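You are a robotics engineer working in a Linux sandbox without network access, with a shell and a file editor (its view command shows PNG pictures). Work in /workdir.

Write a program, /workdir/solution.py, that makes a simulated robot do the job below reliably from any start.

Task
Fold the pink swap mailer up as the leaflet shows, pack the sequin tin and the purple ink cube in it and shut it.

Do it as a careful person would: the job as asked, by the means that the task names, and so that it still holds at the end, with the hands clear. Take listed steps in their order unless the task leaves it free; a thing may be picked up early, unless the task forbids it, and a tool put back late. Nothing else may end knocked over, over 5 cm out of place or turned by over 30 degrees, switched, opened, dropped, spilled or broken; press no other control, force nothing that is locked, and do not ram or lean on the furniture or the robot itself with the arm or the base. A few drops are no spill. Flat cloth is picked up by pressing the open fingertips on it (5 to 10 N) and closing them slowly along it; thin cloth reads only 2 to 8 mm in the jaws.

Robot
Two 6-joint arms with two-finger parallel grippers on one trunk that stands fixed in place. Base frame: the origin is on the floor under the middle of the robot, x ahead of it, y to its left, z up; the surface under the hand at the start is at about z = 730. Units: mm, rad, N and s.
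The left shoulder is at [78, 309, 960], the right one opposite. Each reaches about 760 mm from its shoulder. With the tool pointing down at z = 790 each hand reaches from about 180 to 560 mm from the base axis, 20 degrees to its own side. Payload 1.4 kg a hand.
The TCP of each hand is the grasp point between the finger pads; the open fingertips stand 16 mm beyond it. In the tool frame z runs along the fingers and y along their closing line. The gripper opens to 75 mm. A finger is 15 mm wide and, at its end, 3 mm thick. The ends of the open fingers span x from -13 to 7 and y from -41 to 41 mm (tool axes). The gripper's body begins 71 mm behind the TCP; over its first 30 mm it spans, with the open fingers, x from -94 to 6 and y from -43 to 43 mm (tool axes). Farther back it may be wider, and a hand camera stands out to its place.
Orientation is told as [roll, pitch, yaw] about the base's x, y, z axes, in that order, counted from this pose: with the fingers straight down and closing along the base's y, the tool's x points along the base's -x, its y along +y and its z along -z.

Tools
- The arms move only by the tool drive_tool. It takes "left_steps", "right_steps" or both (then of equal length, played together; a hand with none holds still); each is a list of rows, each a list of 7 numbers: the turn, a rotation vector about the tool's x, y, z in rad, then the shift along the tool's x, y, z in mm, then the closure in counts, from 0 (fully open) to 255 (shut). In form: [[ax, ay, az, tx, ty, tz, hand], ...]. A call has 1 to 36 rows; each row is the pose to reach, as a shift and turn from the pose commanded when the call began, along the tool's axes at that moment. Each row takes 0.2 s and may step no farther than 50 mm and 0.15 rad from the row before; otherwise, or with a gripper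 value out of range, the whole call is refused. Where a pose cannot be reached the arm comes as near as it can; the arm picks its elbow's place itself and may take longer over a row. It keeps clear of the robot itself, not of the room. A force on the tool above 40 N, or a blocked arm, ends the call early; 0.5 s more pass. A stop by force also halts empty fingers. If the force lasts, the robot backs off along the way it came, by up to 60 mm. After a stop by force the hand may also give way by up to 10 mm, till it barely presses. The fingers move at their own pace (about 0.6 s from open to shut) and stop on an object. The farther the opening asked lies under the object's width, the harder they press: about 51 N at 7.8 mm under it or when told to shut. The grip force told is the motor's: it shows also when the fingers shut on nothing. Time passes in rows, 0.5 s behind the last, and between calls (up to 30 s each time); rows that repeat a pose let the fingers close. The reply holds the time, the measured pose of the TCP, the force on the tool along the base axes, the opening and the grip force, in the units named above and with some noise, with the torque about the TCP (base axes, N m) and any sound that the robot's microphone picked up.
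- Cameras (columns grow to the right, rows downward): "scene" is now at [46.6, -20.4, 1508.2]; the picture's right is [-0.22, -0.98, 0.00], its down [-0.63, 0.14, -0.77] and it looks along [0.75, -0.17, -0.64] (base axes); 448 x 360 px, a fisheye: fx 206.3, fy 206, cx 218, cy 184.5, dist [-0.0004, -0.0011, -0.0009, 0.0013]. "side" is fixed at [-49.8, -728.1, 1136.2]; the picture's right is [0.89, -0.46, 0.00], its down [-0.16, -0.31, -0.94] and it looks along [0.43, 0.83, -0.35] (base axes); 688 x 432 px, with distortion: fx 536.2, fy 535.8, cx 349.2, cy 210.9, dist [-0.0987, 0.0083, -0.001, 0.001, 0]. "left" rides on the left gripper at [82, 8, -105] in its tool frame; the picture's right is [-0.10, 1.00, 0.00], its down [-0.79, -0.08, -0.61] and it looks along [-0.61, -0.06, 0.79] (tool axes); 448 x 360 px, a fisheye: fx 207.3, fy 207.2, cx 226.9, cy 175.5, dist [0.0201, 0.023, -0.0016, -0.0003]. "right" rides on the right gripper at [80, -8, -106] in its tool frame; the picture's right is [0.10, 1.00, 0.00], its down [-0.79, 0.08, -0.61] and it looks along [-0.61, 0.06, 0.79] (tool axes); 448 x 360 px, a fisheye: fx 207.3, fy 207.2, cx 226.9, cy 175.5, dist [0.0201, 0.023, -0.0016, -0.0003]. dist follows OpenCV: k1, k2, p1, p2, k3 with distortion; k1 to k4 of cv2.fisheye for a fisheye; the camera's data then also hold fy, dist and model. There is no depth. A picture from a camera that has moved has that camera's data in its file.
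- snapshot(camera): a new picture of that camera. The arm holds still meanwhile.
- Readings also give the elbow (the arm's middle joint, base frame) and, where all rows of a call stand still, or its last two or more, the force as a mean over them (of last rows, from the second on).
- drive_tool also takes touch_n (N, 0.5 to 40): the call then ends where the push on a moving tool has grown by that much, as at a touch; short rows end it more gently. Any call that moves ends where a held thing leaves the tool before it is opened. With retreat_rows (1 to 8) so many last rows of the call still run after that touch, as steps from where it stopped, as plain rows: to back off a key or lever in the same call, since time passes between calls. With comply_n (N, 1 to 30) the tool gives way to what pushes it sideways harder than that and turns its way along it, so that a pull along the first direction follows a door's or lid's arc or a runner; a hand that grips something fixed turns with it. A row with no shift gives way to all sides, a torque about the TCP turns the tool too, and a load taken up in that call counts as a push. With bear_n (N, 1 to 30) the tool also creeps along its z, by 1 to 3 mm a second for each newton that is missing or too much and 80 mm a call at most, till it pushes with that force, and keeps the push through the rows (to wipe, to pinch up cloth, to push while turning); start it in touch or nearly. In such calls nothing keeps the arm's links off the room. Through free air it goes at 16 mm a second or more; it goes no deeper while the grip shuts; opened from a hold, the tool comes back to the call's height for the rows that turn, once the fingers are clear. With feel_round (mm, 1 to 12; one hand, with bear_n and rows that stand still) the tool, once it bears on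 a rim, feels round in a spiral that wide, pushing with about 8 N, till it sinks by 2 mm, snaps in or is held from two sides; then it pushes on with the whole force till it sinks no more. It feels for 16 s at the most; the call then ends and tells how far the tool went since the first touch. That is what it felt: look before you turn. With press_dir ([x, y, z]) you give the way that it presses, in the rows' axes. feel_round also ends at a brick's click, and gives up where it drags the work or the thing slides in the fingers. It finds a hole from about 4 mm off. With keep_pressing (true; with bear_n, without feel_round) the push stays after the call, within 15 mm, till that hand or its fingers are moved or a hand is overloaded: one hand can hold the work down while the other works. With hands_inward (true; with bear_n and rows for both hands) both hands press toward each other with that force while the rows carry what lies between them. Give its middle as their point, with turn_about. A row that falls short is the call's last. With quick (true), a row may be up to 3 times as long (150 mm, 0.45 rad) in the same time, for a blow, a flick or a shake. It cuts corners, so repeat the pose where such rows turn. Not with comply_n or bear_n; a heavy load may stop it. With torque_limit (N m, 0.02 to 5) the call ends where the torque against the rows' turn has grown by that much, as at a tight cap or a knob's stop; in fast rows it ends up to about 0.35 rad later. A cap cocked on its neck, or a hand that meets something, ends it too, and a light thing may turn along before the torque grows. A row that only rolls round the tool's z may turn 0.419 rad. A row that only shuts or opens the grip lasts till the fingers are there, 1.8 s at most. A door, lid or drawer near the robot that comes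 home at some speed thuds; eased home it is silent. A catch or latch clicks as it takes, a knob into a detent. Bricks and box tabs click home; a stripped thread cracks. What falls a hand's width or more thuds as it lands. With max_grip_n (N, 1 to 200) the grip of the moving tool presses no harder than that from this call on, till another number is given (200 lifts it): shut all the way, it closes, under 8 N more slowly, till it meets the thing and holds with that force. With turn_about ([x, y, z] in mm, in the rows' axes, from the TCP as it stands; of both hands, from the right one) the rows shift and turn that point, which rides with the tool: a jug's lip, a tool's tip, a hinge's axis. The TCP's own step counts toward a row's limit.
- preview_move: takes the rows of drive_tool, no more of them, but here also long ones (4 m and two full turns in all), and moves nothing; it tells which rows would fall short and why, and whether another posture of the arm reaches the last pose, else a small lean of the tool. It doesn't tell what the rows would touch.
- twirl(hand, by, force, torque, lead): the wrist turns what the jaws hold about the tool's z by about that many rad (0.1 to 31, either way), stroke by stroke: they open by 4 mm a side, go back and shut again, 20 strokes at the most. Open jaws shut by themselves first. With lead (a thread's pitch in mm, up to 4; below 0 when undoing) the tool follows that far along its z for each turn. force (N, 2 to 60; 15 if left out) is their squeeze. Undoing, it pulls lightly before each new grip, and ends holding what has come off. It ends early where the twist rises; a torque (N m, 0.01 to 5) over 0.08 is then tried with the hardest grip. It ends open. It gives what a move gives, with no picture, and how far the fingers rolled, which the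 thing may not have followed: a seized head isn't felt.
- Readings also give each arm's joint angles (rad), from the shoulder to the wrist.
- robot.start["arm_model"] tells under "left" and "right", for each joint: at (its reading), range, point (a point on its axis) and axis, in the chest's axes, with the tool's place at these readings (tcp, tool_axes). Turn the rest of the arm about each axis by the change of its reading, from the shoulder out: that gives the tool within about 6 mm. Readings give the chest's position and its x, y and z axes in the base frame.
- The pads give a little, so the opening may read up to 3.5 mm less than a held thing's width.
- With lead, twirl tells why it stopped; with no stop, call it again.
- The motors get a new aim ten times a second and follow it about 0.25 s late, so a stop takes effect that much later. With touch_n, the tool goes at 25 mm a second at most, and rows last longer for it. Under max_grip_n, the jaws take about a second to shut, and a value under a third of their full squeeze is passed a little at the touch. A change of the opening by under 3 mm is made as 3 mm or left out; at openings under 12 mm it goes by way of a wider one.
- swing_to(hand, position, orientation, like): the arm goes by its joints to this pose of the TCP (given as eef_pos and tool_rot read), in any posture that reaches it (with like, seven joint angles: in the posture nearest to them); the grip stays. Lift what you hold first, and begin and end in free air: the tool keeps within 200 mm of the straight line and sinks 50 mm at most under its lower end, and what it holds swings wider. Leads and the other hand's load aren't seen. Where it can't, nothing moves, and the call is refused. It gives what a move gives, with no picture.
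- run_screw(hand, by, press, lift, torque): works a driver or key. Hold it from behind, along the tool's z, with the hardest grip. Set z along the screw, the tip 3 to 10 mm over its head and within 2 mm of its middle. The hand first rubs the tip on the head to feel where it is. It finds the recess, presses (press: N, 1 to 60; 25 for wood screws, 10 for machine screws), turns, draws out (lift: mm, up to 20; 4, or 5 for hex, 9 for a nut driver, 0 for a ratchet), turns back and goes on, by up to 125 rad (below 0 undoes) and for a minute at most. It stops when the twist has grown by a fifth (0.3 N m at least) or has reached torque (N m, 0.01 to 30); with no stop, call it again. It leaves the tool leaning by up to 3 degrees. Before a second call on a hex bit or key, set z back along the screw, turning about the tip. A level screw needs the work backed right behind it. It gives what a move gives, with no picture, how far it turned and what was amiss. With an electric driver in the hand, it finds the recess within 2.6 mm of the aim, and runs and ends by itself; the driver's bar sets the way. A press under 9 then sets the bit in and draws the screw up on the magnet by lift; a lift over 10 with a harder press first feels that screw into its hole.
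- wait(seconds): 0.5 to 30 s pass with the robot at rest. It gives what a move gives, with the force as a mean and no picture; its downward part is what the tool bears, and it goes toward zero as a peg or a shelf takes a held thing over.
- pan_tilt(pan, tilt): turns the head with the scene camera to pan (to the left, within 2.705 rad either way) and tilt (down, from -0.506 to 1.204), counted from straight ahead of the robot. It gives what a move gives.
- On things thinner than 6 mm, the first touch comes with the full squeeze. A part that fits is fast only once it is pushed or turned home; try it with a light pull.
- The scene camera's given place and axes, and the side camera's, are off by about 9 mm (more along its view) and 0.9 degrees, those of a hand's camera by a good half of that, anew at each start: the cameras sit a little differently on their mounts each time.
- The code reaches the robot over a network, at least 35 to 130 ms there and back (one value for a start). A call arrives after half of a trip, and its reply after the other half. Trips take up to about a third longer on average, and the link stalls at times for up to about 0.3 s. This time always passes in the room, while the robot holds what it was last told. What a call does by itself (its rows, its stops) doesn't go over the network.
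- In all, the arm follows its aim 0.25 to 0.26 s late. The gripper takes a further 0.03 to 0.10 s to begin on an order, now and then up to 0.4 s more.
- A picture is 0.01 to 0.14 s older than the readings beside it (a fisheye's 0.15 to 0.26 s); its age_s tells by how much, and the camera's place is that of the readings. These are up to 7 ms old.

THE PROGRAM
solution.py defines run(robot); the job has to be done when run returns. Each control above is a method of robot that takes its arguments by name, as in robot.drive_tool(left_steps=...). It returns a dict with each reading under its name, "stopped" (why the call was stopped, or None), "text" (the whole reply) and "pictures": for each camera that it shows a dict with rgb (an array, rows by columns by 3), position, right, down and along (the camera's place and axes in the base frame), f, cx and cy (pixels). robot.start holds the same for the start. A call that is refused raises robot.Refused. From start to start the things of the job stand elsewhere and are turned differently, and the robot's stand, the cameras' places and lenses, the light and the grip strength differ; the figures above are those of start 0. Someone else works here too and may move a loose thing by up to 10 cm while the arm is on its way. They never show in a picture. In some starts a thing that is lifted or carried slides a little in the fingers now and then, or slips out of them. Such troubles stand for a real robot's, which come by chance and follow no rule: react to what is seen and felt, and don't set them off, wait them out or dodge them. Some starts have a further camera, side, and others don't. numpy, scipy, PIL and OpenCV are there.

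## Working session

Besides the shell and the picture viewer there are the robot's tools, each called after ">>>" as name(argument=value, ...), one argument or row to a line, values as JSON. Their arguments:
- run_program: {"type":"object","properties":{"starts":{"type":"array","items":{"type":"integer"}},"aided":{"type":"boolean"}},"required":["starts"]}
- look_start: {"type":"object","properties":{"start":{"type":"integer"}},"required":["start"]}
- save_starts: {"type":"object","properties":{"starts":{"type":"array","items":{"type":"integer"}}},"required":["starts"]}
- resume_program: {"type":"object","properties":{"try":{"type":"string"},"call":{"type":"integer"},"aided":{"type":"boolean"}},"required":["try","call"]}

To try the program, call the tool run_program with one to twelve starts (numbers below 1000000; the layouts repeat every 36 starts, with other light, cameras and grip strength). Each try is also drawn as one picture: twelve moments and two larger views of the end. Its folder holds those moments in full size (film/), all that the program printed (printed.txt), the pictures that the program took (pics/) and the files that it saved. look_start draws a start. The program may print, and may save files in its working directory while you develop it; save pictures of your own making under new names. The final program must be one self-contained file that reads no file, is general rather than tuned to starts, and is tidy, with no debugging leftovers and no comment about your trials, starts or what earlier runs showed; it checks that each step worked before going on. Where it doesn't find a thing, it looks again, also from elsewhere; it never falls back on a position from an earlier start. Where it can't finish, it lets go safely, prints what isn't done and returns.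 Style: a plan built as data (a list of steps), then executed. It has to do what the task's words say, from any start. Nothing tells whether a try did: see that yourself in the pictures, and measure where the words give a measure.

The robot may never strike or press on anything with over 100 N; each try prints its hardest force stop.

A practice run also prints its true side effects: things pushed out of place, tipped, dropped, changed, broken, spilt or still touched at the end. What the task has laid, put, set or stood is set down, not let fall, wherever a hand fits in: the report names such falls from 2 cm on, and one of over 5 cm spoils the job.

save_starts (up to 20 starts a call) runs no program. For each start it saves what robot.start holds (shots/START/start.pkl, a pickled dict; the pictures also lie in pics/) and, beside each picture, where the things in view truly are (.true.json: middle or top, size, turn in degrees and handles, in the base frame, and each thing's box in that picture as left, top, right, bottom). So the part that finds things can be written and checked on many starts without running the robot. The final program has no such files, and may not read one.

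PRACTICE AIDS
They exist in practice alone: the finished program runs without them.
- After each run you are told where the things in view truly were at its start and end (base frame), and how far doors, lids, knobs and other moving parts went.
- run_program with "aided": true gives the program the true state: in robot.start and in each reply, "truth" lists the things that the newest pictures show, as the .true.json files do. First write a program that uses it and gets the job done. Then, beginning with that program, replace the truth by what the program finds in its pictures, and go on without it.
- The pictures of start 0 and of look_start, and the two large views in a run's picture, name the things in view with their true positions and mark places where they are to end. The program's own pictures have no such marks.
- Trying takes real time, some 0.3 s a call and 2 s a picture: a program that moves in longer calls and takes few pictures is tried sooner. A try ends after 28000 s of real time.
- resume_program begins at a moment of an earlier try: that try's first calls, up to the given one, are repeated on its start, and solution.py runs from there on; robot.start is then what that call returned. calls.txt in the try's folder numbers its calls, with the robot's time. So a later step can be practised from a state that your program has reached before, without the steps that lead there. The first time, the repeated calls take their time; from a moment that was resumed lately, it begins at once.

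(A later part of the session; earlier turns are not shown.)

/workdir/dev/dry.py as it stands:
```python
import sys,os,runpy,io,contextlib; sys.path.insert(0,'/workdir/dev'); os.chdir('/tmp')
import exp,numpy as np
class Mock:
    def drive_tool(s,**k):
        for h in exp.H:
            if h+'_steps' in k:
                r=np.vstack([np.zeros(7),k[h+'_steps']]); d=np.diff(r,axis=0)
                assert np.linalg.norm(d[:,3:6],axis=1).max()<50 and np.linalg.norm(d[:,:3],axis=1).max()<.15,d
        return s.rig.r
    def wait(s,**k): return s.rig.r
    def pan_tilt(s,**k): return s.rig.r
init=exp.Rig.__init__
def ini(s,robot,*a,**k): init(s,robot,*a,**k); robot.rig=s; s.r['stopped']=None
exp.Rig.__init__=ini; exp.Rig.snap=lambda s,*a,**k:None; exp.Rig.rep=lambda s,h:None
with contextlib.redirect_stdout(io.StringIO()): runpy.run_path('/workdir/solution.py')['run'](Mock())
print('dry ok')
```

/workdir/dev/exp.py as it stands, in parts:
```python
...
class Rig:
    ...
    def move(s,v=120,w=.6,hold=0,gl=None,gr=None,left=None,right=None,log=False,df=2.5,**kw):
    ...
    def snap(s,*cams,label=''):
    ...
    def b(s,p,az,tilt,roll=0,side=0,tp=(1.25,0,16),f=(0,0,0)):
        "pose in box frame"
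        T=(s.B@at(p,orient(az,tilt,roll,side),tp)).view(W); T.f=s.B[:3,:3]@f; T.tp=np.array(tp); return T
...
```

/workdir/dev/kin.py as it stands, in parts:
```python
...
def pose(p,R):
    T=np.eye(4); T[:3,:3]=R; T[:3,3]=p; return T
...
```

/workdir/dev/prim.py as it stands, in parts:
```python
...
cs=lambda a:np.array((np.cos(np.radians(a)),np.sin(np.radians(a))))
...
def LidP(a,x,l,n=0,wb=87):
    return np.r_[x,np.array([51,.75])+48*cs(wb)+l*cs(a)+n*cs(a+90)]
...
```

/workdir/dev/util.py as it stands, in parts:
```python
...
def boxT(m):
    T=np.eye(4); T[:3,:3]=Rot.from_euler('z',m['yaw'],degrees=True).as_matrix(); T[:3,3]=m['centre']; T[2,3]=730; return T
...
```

View /workdir/dev/sheet.jpg

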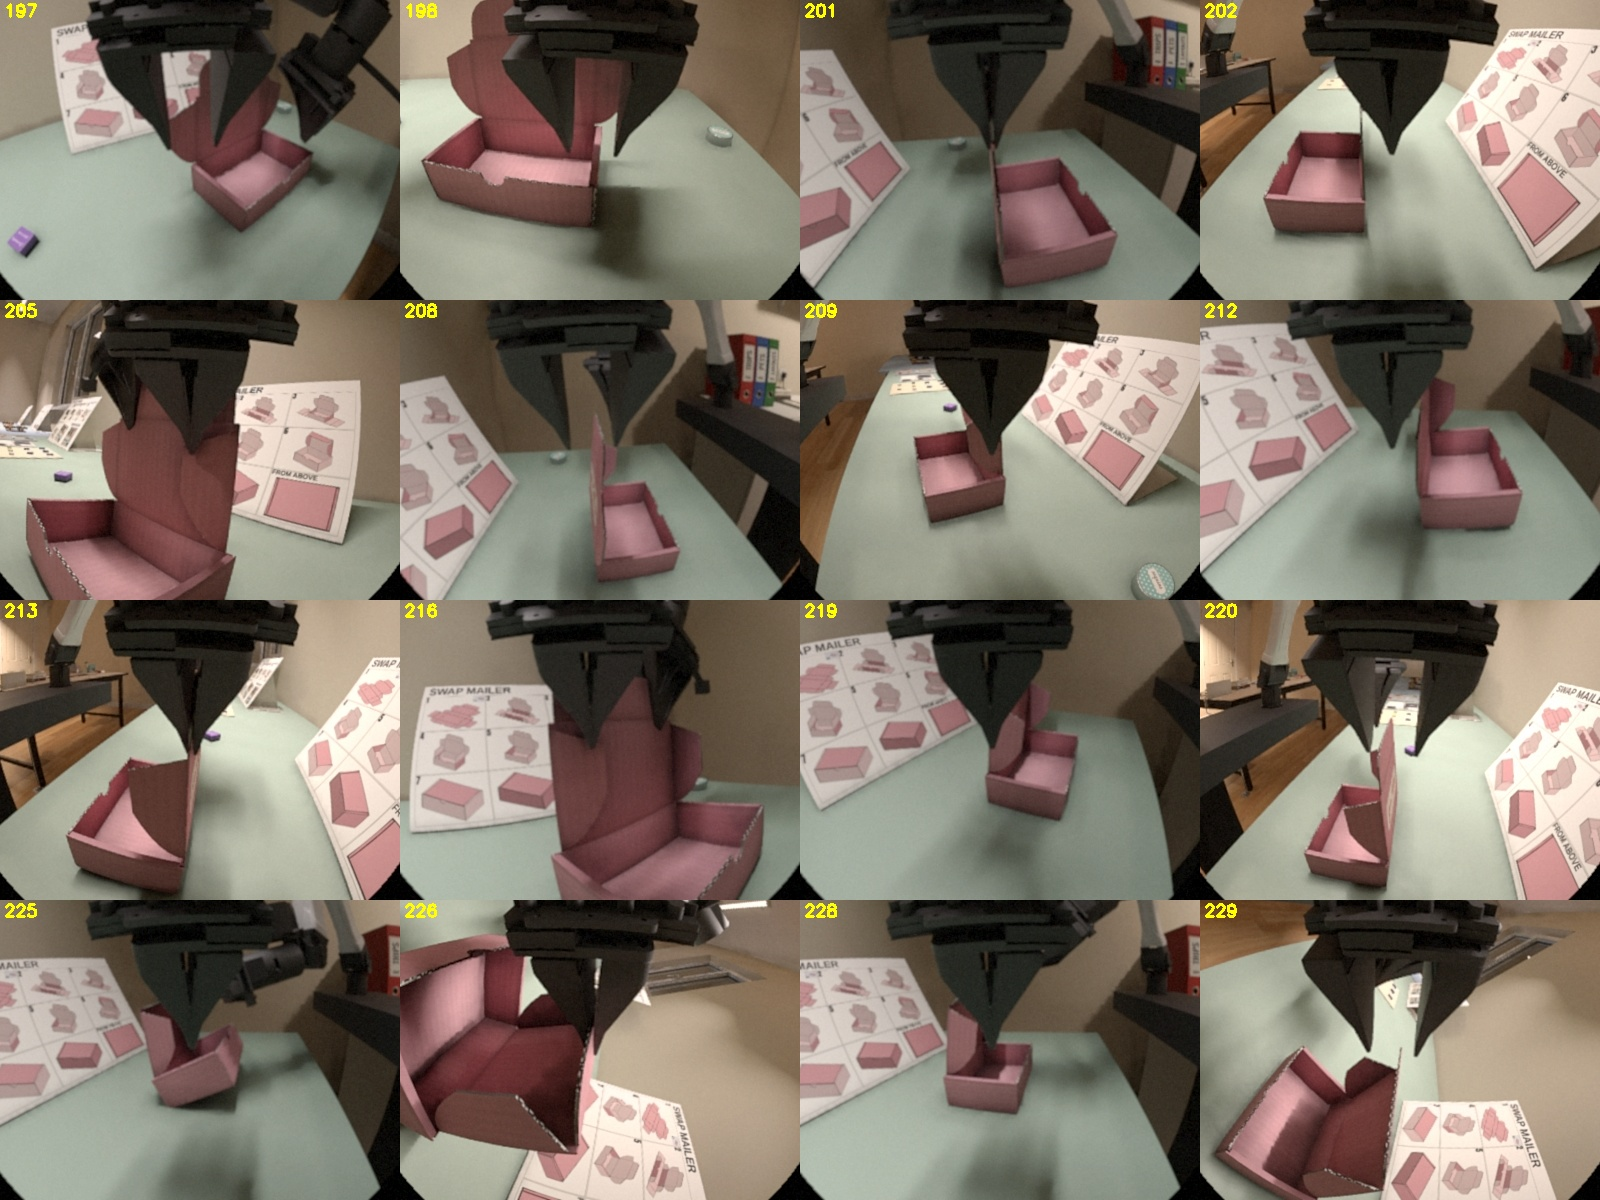

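```bash
cd /workdir
cat >> dev/prim.py <<'E'
def Stop(R,x,y,z,f=0): return R.b([x,y,z],-4,50,100,f=(0,-f,0))
def Tuck(R,l,t,r=28,off=4,Ml=None,Mt=None,x=15):
    a=89+l; Ml=(20+.75*l)*.92-15*cs(l)[1] if Ml is None else Ml
    Fn=Mt/r; Ft=(Ml-Fn*(r+99.5*cs(t)[0]))/(99.5*max(cs(t)[1],.5))
    return R.b(LidP(a,x,99.5,wb=89)+np.r_[0,r*cs(a+t)-off*cs(a+t+90)],np.interp(a+t,[100,250],[160,112]),np.interp(a+t,[170,255],[25,52]),f=np.r_[0,Fn*cs(a+t+90)+Ft*cs(a+t)])
E
cat > solution.py <<'E'
import sys; sys.path.insert(0,'/workdir/dev')
from prim import *
def run(robot):
    R=Rig(robot,8,('053_start8',229)); B=R.B
    def see(*c): R.snap(*(c or H)); R.B=B
    R.move(left=[R.b([-170,40,70],5,48,90),Stop(R,-130,80,40),Stop(R,-10,75,30),Stop(R,-10,59,30)],right=[Tuck(R,10,42,Ml=0,Mt=0,r=90,off=30)]*3+[Tuck(R,10,42,Ml=0,Mt=0,off=18)],gr=255,gl=255)
    R.move(right=[Tuck(R,10,42,Ml=0,Mt=0),Tuck(R,30,46,Mt=9),Tuck(R,50,50,Mt=14)],v=60,log=True); see()
    R.move(right=[Tuck(R,55,65,Mt=42),Tuck(R,55,80,Mt=68)],left=[Stop(R,-10,58,30,f) for f in (.3,1)],v=40,log=True); see()
    R.move(right=[Tuck(R,56,95,Mt=78),Tuck(R,58,108,Mt=86)],left=[Stop(R,-10,58,30,f) for f in (1.5,2)],v=40,log=True); see()
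    R.move(right=[Tuck(R,66,108,Mt=80),Tuck(R,72,106,Mt=76)],v=40,log=True); see()
    R.move(right=[Tuck(R,70,95,Mt=0,Ml=0),Tuck(R,65,70,Mt=0,Ml=0)],left=[Stop(R,-10,60,30)]*2,v=40); see()
    P=lambda z,f=0:R.b([10,-32,z],110,25,f=(0,0,-f))
    R.move(right=[P(110),P(53),P(52,4)],v=50,log=True); see()
    R.move(right=[P(52,12)],v=50,log=True); see()
    R.move(right=[P(52),P(120)],v=50); see(); R.wait(30); see()
E
python3 dev/dry.py 2>&1 | tail -3
```

```text
    if e>.5: raise RuntimeError(f'no ik {h} {T[:3,3]} {q} {e}')
             ^^^^^^^^^^^^^^^^^^^^^^^^^^^^^^^^^^^^^^^^^^^^^^^^^^
RuntimeError: no ik left [540.6  144.69 780.12] [0.04 1.62 0.14 1.46 0.63 0.06] 17.009087156683687
```

```bash
cd /workdir && python3 - <<'E'
s=open('solution.py').read()
s=s.replace("229)); B=R.B","""229))
    R.move(right=[R.b([0,-30,z],130,30) for z in (100,3)]+[R.b([0,-85,3],130,30,f=(0,-1,-3)),R.b([0,-85,3],130,30),R.b([0,-110,80],130,30),R.b([60,-110,190],130,30)],gr=255,v=70); R.B=R.B@pose([0,-55,0],np.eye(3)); R.snap('left'); B=R.B""")
open('solution.py','w').write(s)
E
python3 dev/dry.py 2>&1 | tail -3
```

```text
dry ok
```

```bash
cd /workdir && python3 - <<'E'
s=open('solution.py').read()
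i=s.index("    R.move(right=[R.b([0,-30,z]"); j=s.index("    def see")
s=s[:i]+"""    R.move(right=R.b([130,-90,170],140,30)); R.move(left=[Hd(R,89,80,x=-70,gap=30),Hd(R,89,30,x=-40,gap=30)]); R.move(gl=255,hold=3); R.B=boxT(dict(yaw=-90,centre=[405,0,0]))
    R.move(left=[Hd(R,89,30,x=-40),Hd(R,89,30,x=-40,gap=30),Hd(R,89,80,x=-100,gap=30)]); R.snap('right'); B=R.B
"""+s[j:]
open('solution.py','w').write(s)
E
python3 dev/dry.py 2>&1 | tail -3
```

```text
dry ok
```

>>> resume_program(
  try="053_start8",
  call=229,
  aided=true,
)

```text
start 8: the program ran to its end; ended at 444 s after 33 calls; force stops 0; side effects: swap box back is still touched; picture: runs/054_start8/film.png
truly, at the start (base frame, mm): pink swap mailer middle [347.0, 42.0, 731.0], turned -96.0 degrees; sequin tin middle [397.0, -184.0, 739.0], turned -117.0 degrees; pink swap mailer inside top [351.0, 42.0, 732.0], turned -96.0 degrees; purple ink cube middle [545.0, 195.0, 739.0], turned 31.0 degrees; pink swap mailer right inner wall middle [331.0, -114.0, 731.0], turned to -0.0 degrees (shut 90.0, open 0.0); pink swap mailer right wall top middle [334.0, -88.0, 731.0], turned to -0.0 degrees (shut 90.0, open 0.0); pink swap mailer right outer wall middle [336.0, -62.0, 731.0], turned to -0.0 degrees (shut 90.0, open 0.0); pink swap mailer left inner wall middle [363.0, 198.0, 731.0], turned to -0.0 degrees (shut 90.0, open 0.0); pink swap mailer left wall top middle [360.0, 173.0, 731.0], turned to -0.0 degrees (shut 90.0, open 0.0); pink swap mailer right front ear middle [264.0, -50.0, 731.0], turned to -0.0 degrees (shut 90.0, open 0.0); pink swap mailer left outer wall middle [357.0, 147.0, 731.0], turned to -0.0 degrees (shut 90.0, open 0.0); pink swap mailer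 left front ear middle [284.0, 149.0, 731.0], turned to -0.0 degrees (shut 90.0, open 0.0); pink swap mailer right back ear middle [410.0, -65.0, 731.0], turned to 0.0 degrees (shut 90.0, open 0.0); pink swap mailer left back ear middle [430.0, 134.0, 731.0], turned to 0.0 degrees (shut 90.0, open 0.0); pink swap mailer front wall middle [273.0, 50.0, 731.0], turned to 0.0 degrees (shut 90.0, open 0.0); pink swap mailer right lid wing middle [488.0, -63.0, 731.0], turned to 0.0 degrees (shut 90.0, open 0.0)
truly, at the end (base frame, mm): pink swap mailer middle [423.0, 8.0, 731.0], turned -81.0 degrees; sequin tin middle [561.0, -282.0, 739.0], turned -117.0 degrees; pink swap mailer inside top [427.0, 9.0, 732.0], turned -81.0 degrees; purple ink cube middle [499.0, 342.0, 739.0], turned 42.0 degrees; pink swap mailer back wall middle [473.0, 16.0, 755.0], turned to 90.8 degrees (shut 90.0, open 0.0); pink swap mailer tuck flap middle [374.0, 0.0, 841.0], turned to 35.3 degrees (shut 90.0, open 0.0); pink swap mailer lid middle [434.0, 10.0, 810.0], turned to 51.1 degrees (shut 90.0, open 0.0); pink swap mailer left lid wing middle [410.0, 78.0, 797.0], turned to 94.9 degrees (shut 90.0, open 0.0); pink swap mailer left inner wall middle [411.0, 83.0, 756.0], turned to 90.0 degrees (shut 90.0, open 0.0); pink swap mailer left wall top middle [410.0, 86.0, 779.0], turned to 89.1 degrees (shut 90.0, open 0.0); pink swap mailer left outer wall middle [410.0, 88.0, 755.0], turned to 89.4 degrees (shut 90.0, open 0.0); pink swap mailer right lid wing middle [433.0, -62.0, 797.0], turned to 94.8 degrees (shut 90.0, open 0.0); pink swap mailer right inner wall middle [435.0, -67.0, 756.0], turned to 92.2 degrees (shut 90.0, open 0.0); pink swap mailer right wall top middle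 [435.0, -70.0, 779.0], turned to 87.0 degrees (shut 90.0, open 0.0); pink swap mailer right outer wall middle [436.0, -72.0, 755.0], turned to 89.4 degrees (shut 90.0, open 0.0); pink swap mailer front wall middle [372.0, 0.0, 755.0], turned to 89.8 degrees (shut 90.0, open 0.0)
truly, parts that move: pink swap mailer right inner wall turns from 90 (shut) to 0 (open) degrees: -0 at the start, -0 to 92.9 on the way, 92.2 at the end; pink swap mailer right wall top turns from 90 (shut) to 0 (open) degrees: -0 at the start, -0 to 87.8 on the way, 87 at the end; pink swap mailer right outer wall turns from 90 (shut) to 0 (open) degrees: -0 at the start, -0 to 89.8 on the way, 89.4 at the end; pink swap mailer left inner wall turns from 90 (shut) to 0 (open) degrees: -0 at the start, -0 to 90 on the way, 90 at the end; pink swap mailer left wall top turns from 90 (shut) to 0 (open) degrees: -0 at the start, -0 to 89.1 on the way, 89.1 at the end; pink swap mailer right front ear turns from 90 (shut) to 0 (open) degrees: -0 at the start, -0 to 89.5 on the way, 89.4 at the end; pink swap mailer left outer wall turns from 90 (shut) to 0 (open) degrees: -0 at the start, -0 to 89.4 on the way, 89.4 at the end; pink swap mailer left front ear turns from 90 (shut) to 0 (open) degrees: -0 at the start, -0 to 89.4 on the way, 89.4 at the end
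234  ([415.0, -1.0, 731.0], -90.0, 0) BW=89 FW=89 L=10 LFE=89 LIW=90 LLW=94 LOW=89 LWT=89 RLW=94 ROW=89 RWT=87 TF=42
  r aim [ 15.  -51.5 113.6] dev [0.2 3.2 0. ] [ 0.4  0.  -0.1] F [-0.4  1.   0.7] gap 0.0
238  ([415.0, -1.0, 731.0], -90.0, 0) BW=91 FW=89 L=47 LFE=89 LIW=90 LLW=94 LOW=89 LWT=89 RIW=92 RLW=94 RWT=87 TF=49
  l aim [-10.  58.  30.] dev [-1.4 -0.8 -3.3] [-0.3 -0.   0.1] F [-0.1  1.7 -0.4] gap 0.0
  r aim [ 15.  -51.6  90.7] dev [1.7 2.5 0.4] [ 0.2 -0.4 -0.4] F [-1.7 -0.1  2.3] gap 0.0
241  ([416.0, 0.0, 731.0], -90.0, 0) BW=91 FW=89 L=55 LFE=89 LIW=90 LLW=94 LOW=89 LWT=89 RFE=89 RLW=94 RWT=87 TF=70
  l aim [-10.  58.  30.] dev [-2.2  2.1 -1.9] [0.7 0.  0.2] F [-0.3  3.8 -0.1] gap 0.0
  r aim [ 15.  -42.7  76.9] dev [ 4.3 -2.  -1. ] [-0.5 -0.9 -0.1] F [ 1.6 -4.2  2.5] gap 0.0
244  ([420.0, 0.0, 731.0], -88.0, 0) BW=91 FW=89 L=63 LIW=90 LLW=94 LOW=89 LWT=89 RFE=89 RIW=92 RLW=94 RWT=87 TF=79
  r aim [ 15.  -47.7  53.4] dev [ 5.  -1.6 -2.8] [-0.7 -1.4 -0.3] F [ 1.7 -3.7  0.5] gap 0.0
247  ([421.0, -1.0, 731.0], -87.0, 0) BW=90 FW=89 L=78 LIW=90 LLW=94 LOW=89 LWT=89 RFE=89 RIW=92 RLW=94 ROW=89 RWT=87 TF=72
250  ([422.0, 8.0, 731.0], -81.0, 0) BW=90 FW=89 L=66 LIW=90 LLW=94 LOW=89 LWT=89 RFE=89 RIW=92 RLW=94 ROW=89 RWT=87 TF=50
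  r aim [ 10. -32.  52.] dev [ 2.1 -6.6 -1.3] [-1.2 -0.6  0.3] F [-0.4 -1.4  4.4] gap 0.0
253  ([423.0, 8.0, 731.0], -81.0, 0) BW=91 FW=89 L=87 LIW=90 LLW=94 LOW=89 LWT=89 RIW=92 RLW=94 ROW=89 RWT=87 TF=36
  r aim [ 10. -32.  52.] dev [ 2.3 -8.3 -2.9] [-1.8 -0.5  0.5] F [-0.3 -1.3 11.9] gap 0.0
256  ([423.0, 8.0, 731.0], -81.0, 0) BW=91 FW=89 L=87 LLW=94 LOW=89 LWT=89 RIW=92 ROW=89 RWT=87 TF=31
259  ([423.0, 8.0, 731.0], -81.0, 0) BW=91 FW=89 L=51 LIW=90 LLW=94 LOW=89 LWT=89 RIW=92 RLW=94 ROW=89 RWT=87 TF=35
262  ([423.0, 8.0, 731.0], -81.0, 0) BW=90 FW=89 L=51 LIW=90 LLW=94 LOW=89 LWT=89 RIW=92 RLW=94 ROW=89 RWT=87 TF=35
```

View /workdir/dev/sheet.jpg

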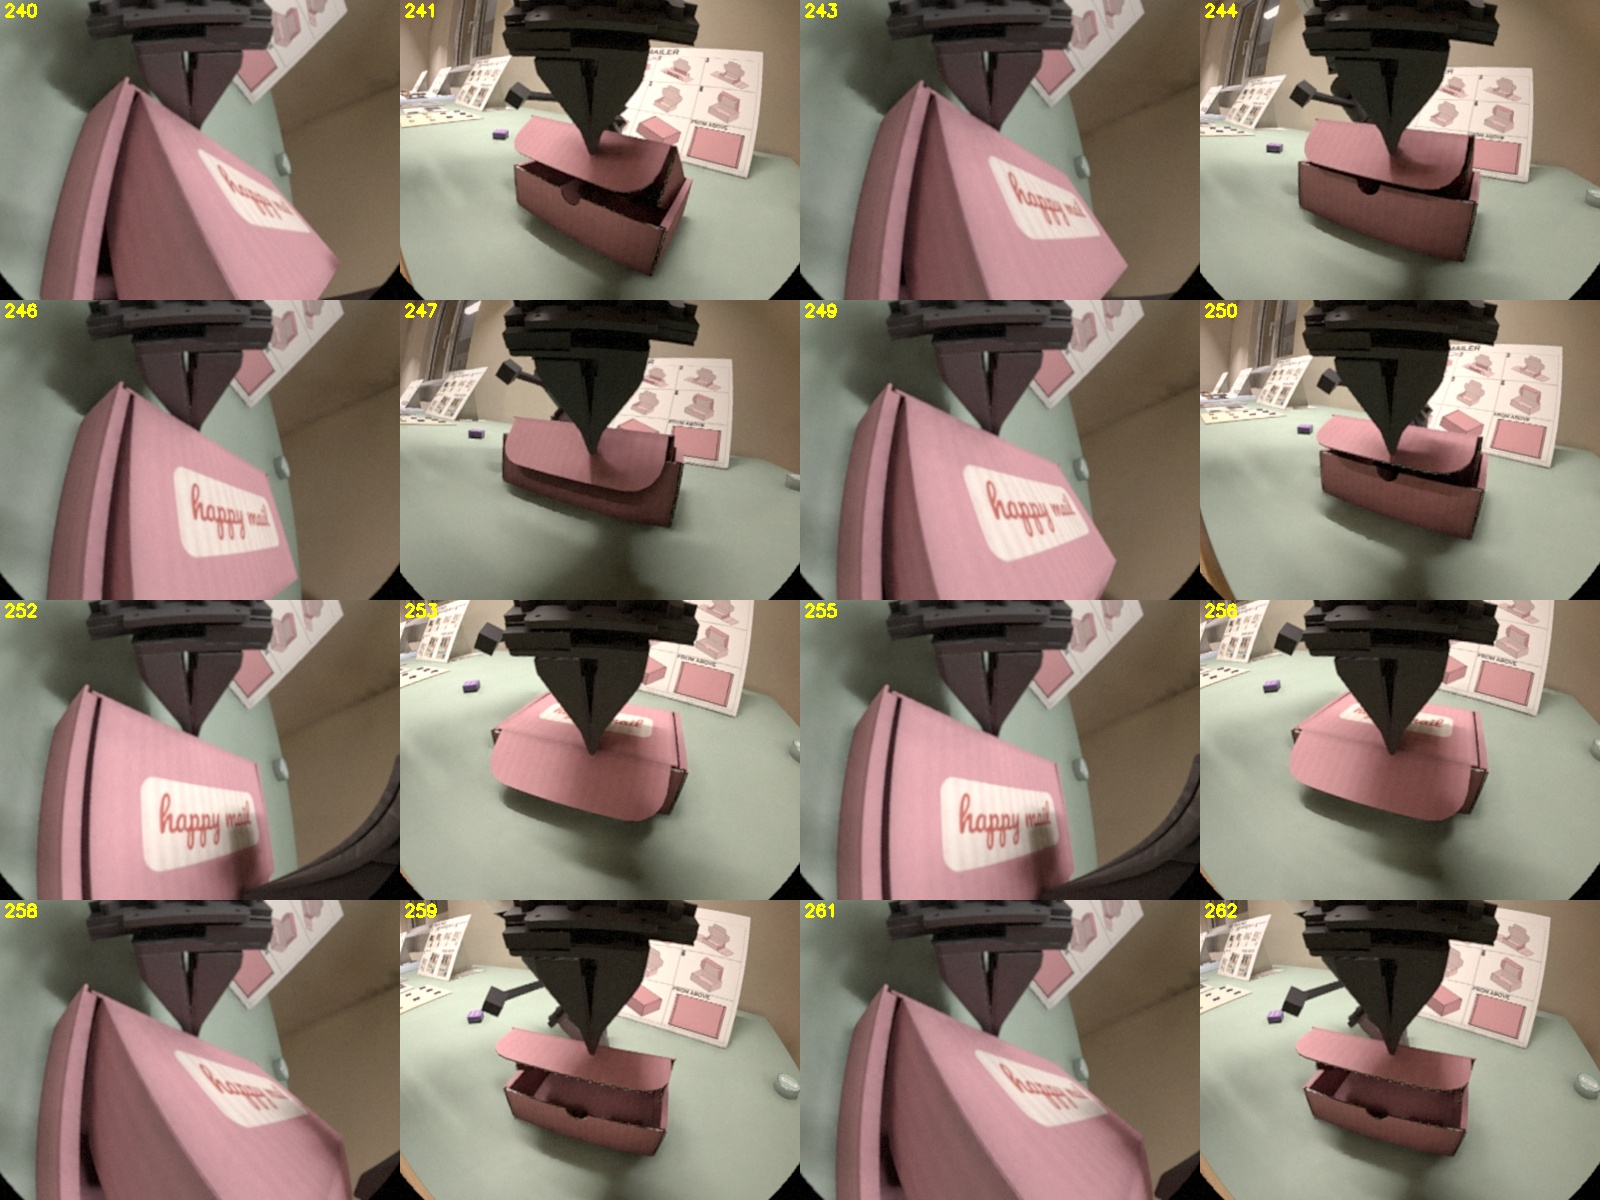

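```bash
cd /workdir && ls dev && wc -l dev/*.py
```

```text
__pycache__
box.py
cal.pkl
cal1.py
cal2.py
cal3.py
coll.pkl
collfit.py
dry.py
exp.py
fing.py
kin.py
prim.py
sheet.jpg
stiff.txt
study.txt
tmpl.py
util.py
v1.py
   50 dev/box.py
   28 dev/cal1.py
   36 dev/cal2.py
   69 dev/cal3.py
   38 dev/collfit.py
   16 dev/dry.py
  118 dev/exp.py
   38 dev/fing.py
   65 dev/kin.py
   56 dev/prim.py
   58 dev/tmpl.py
   55 dev/util.py
   30 dev/v1.py
  657 total
```

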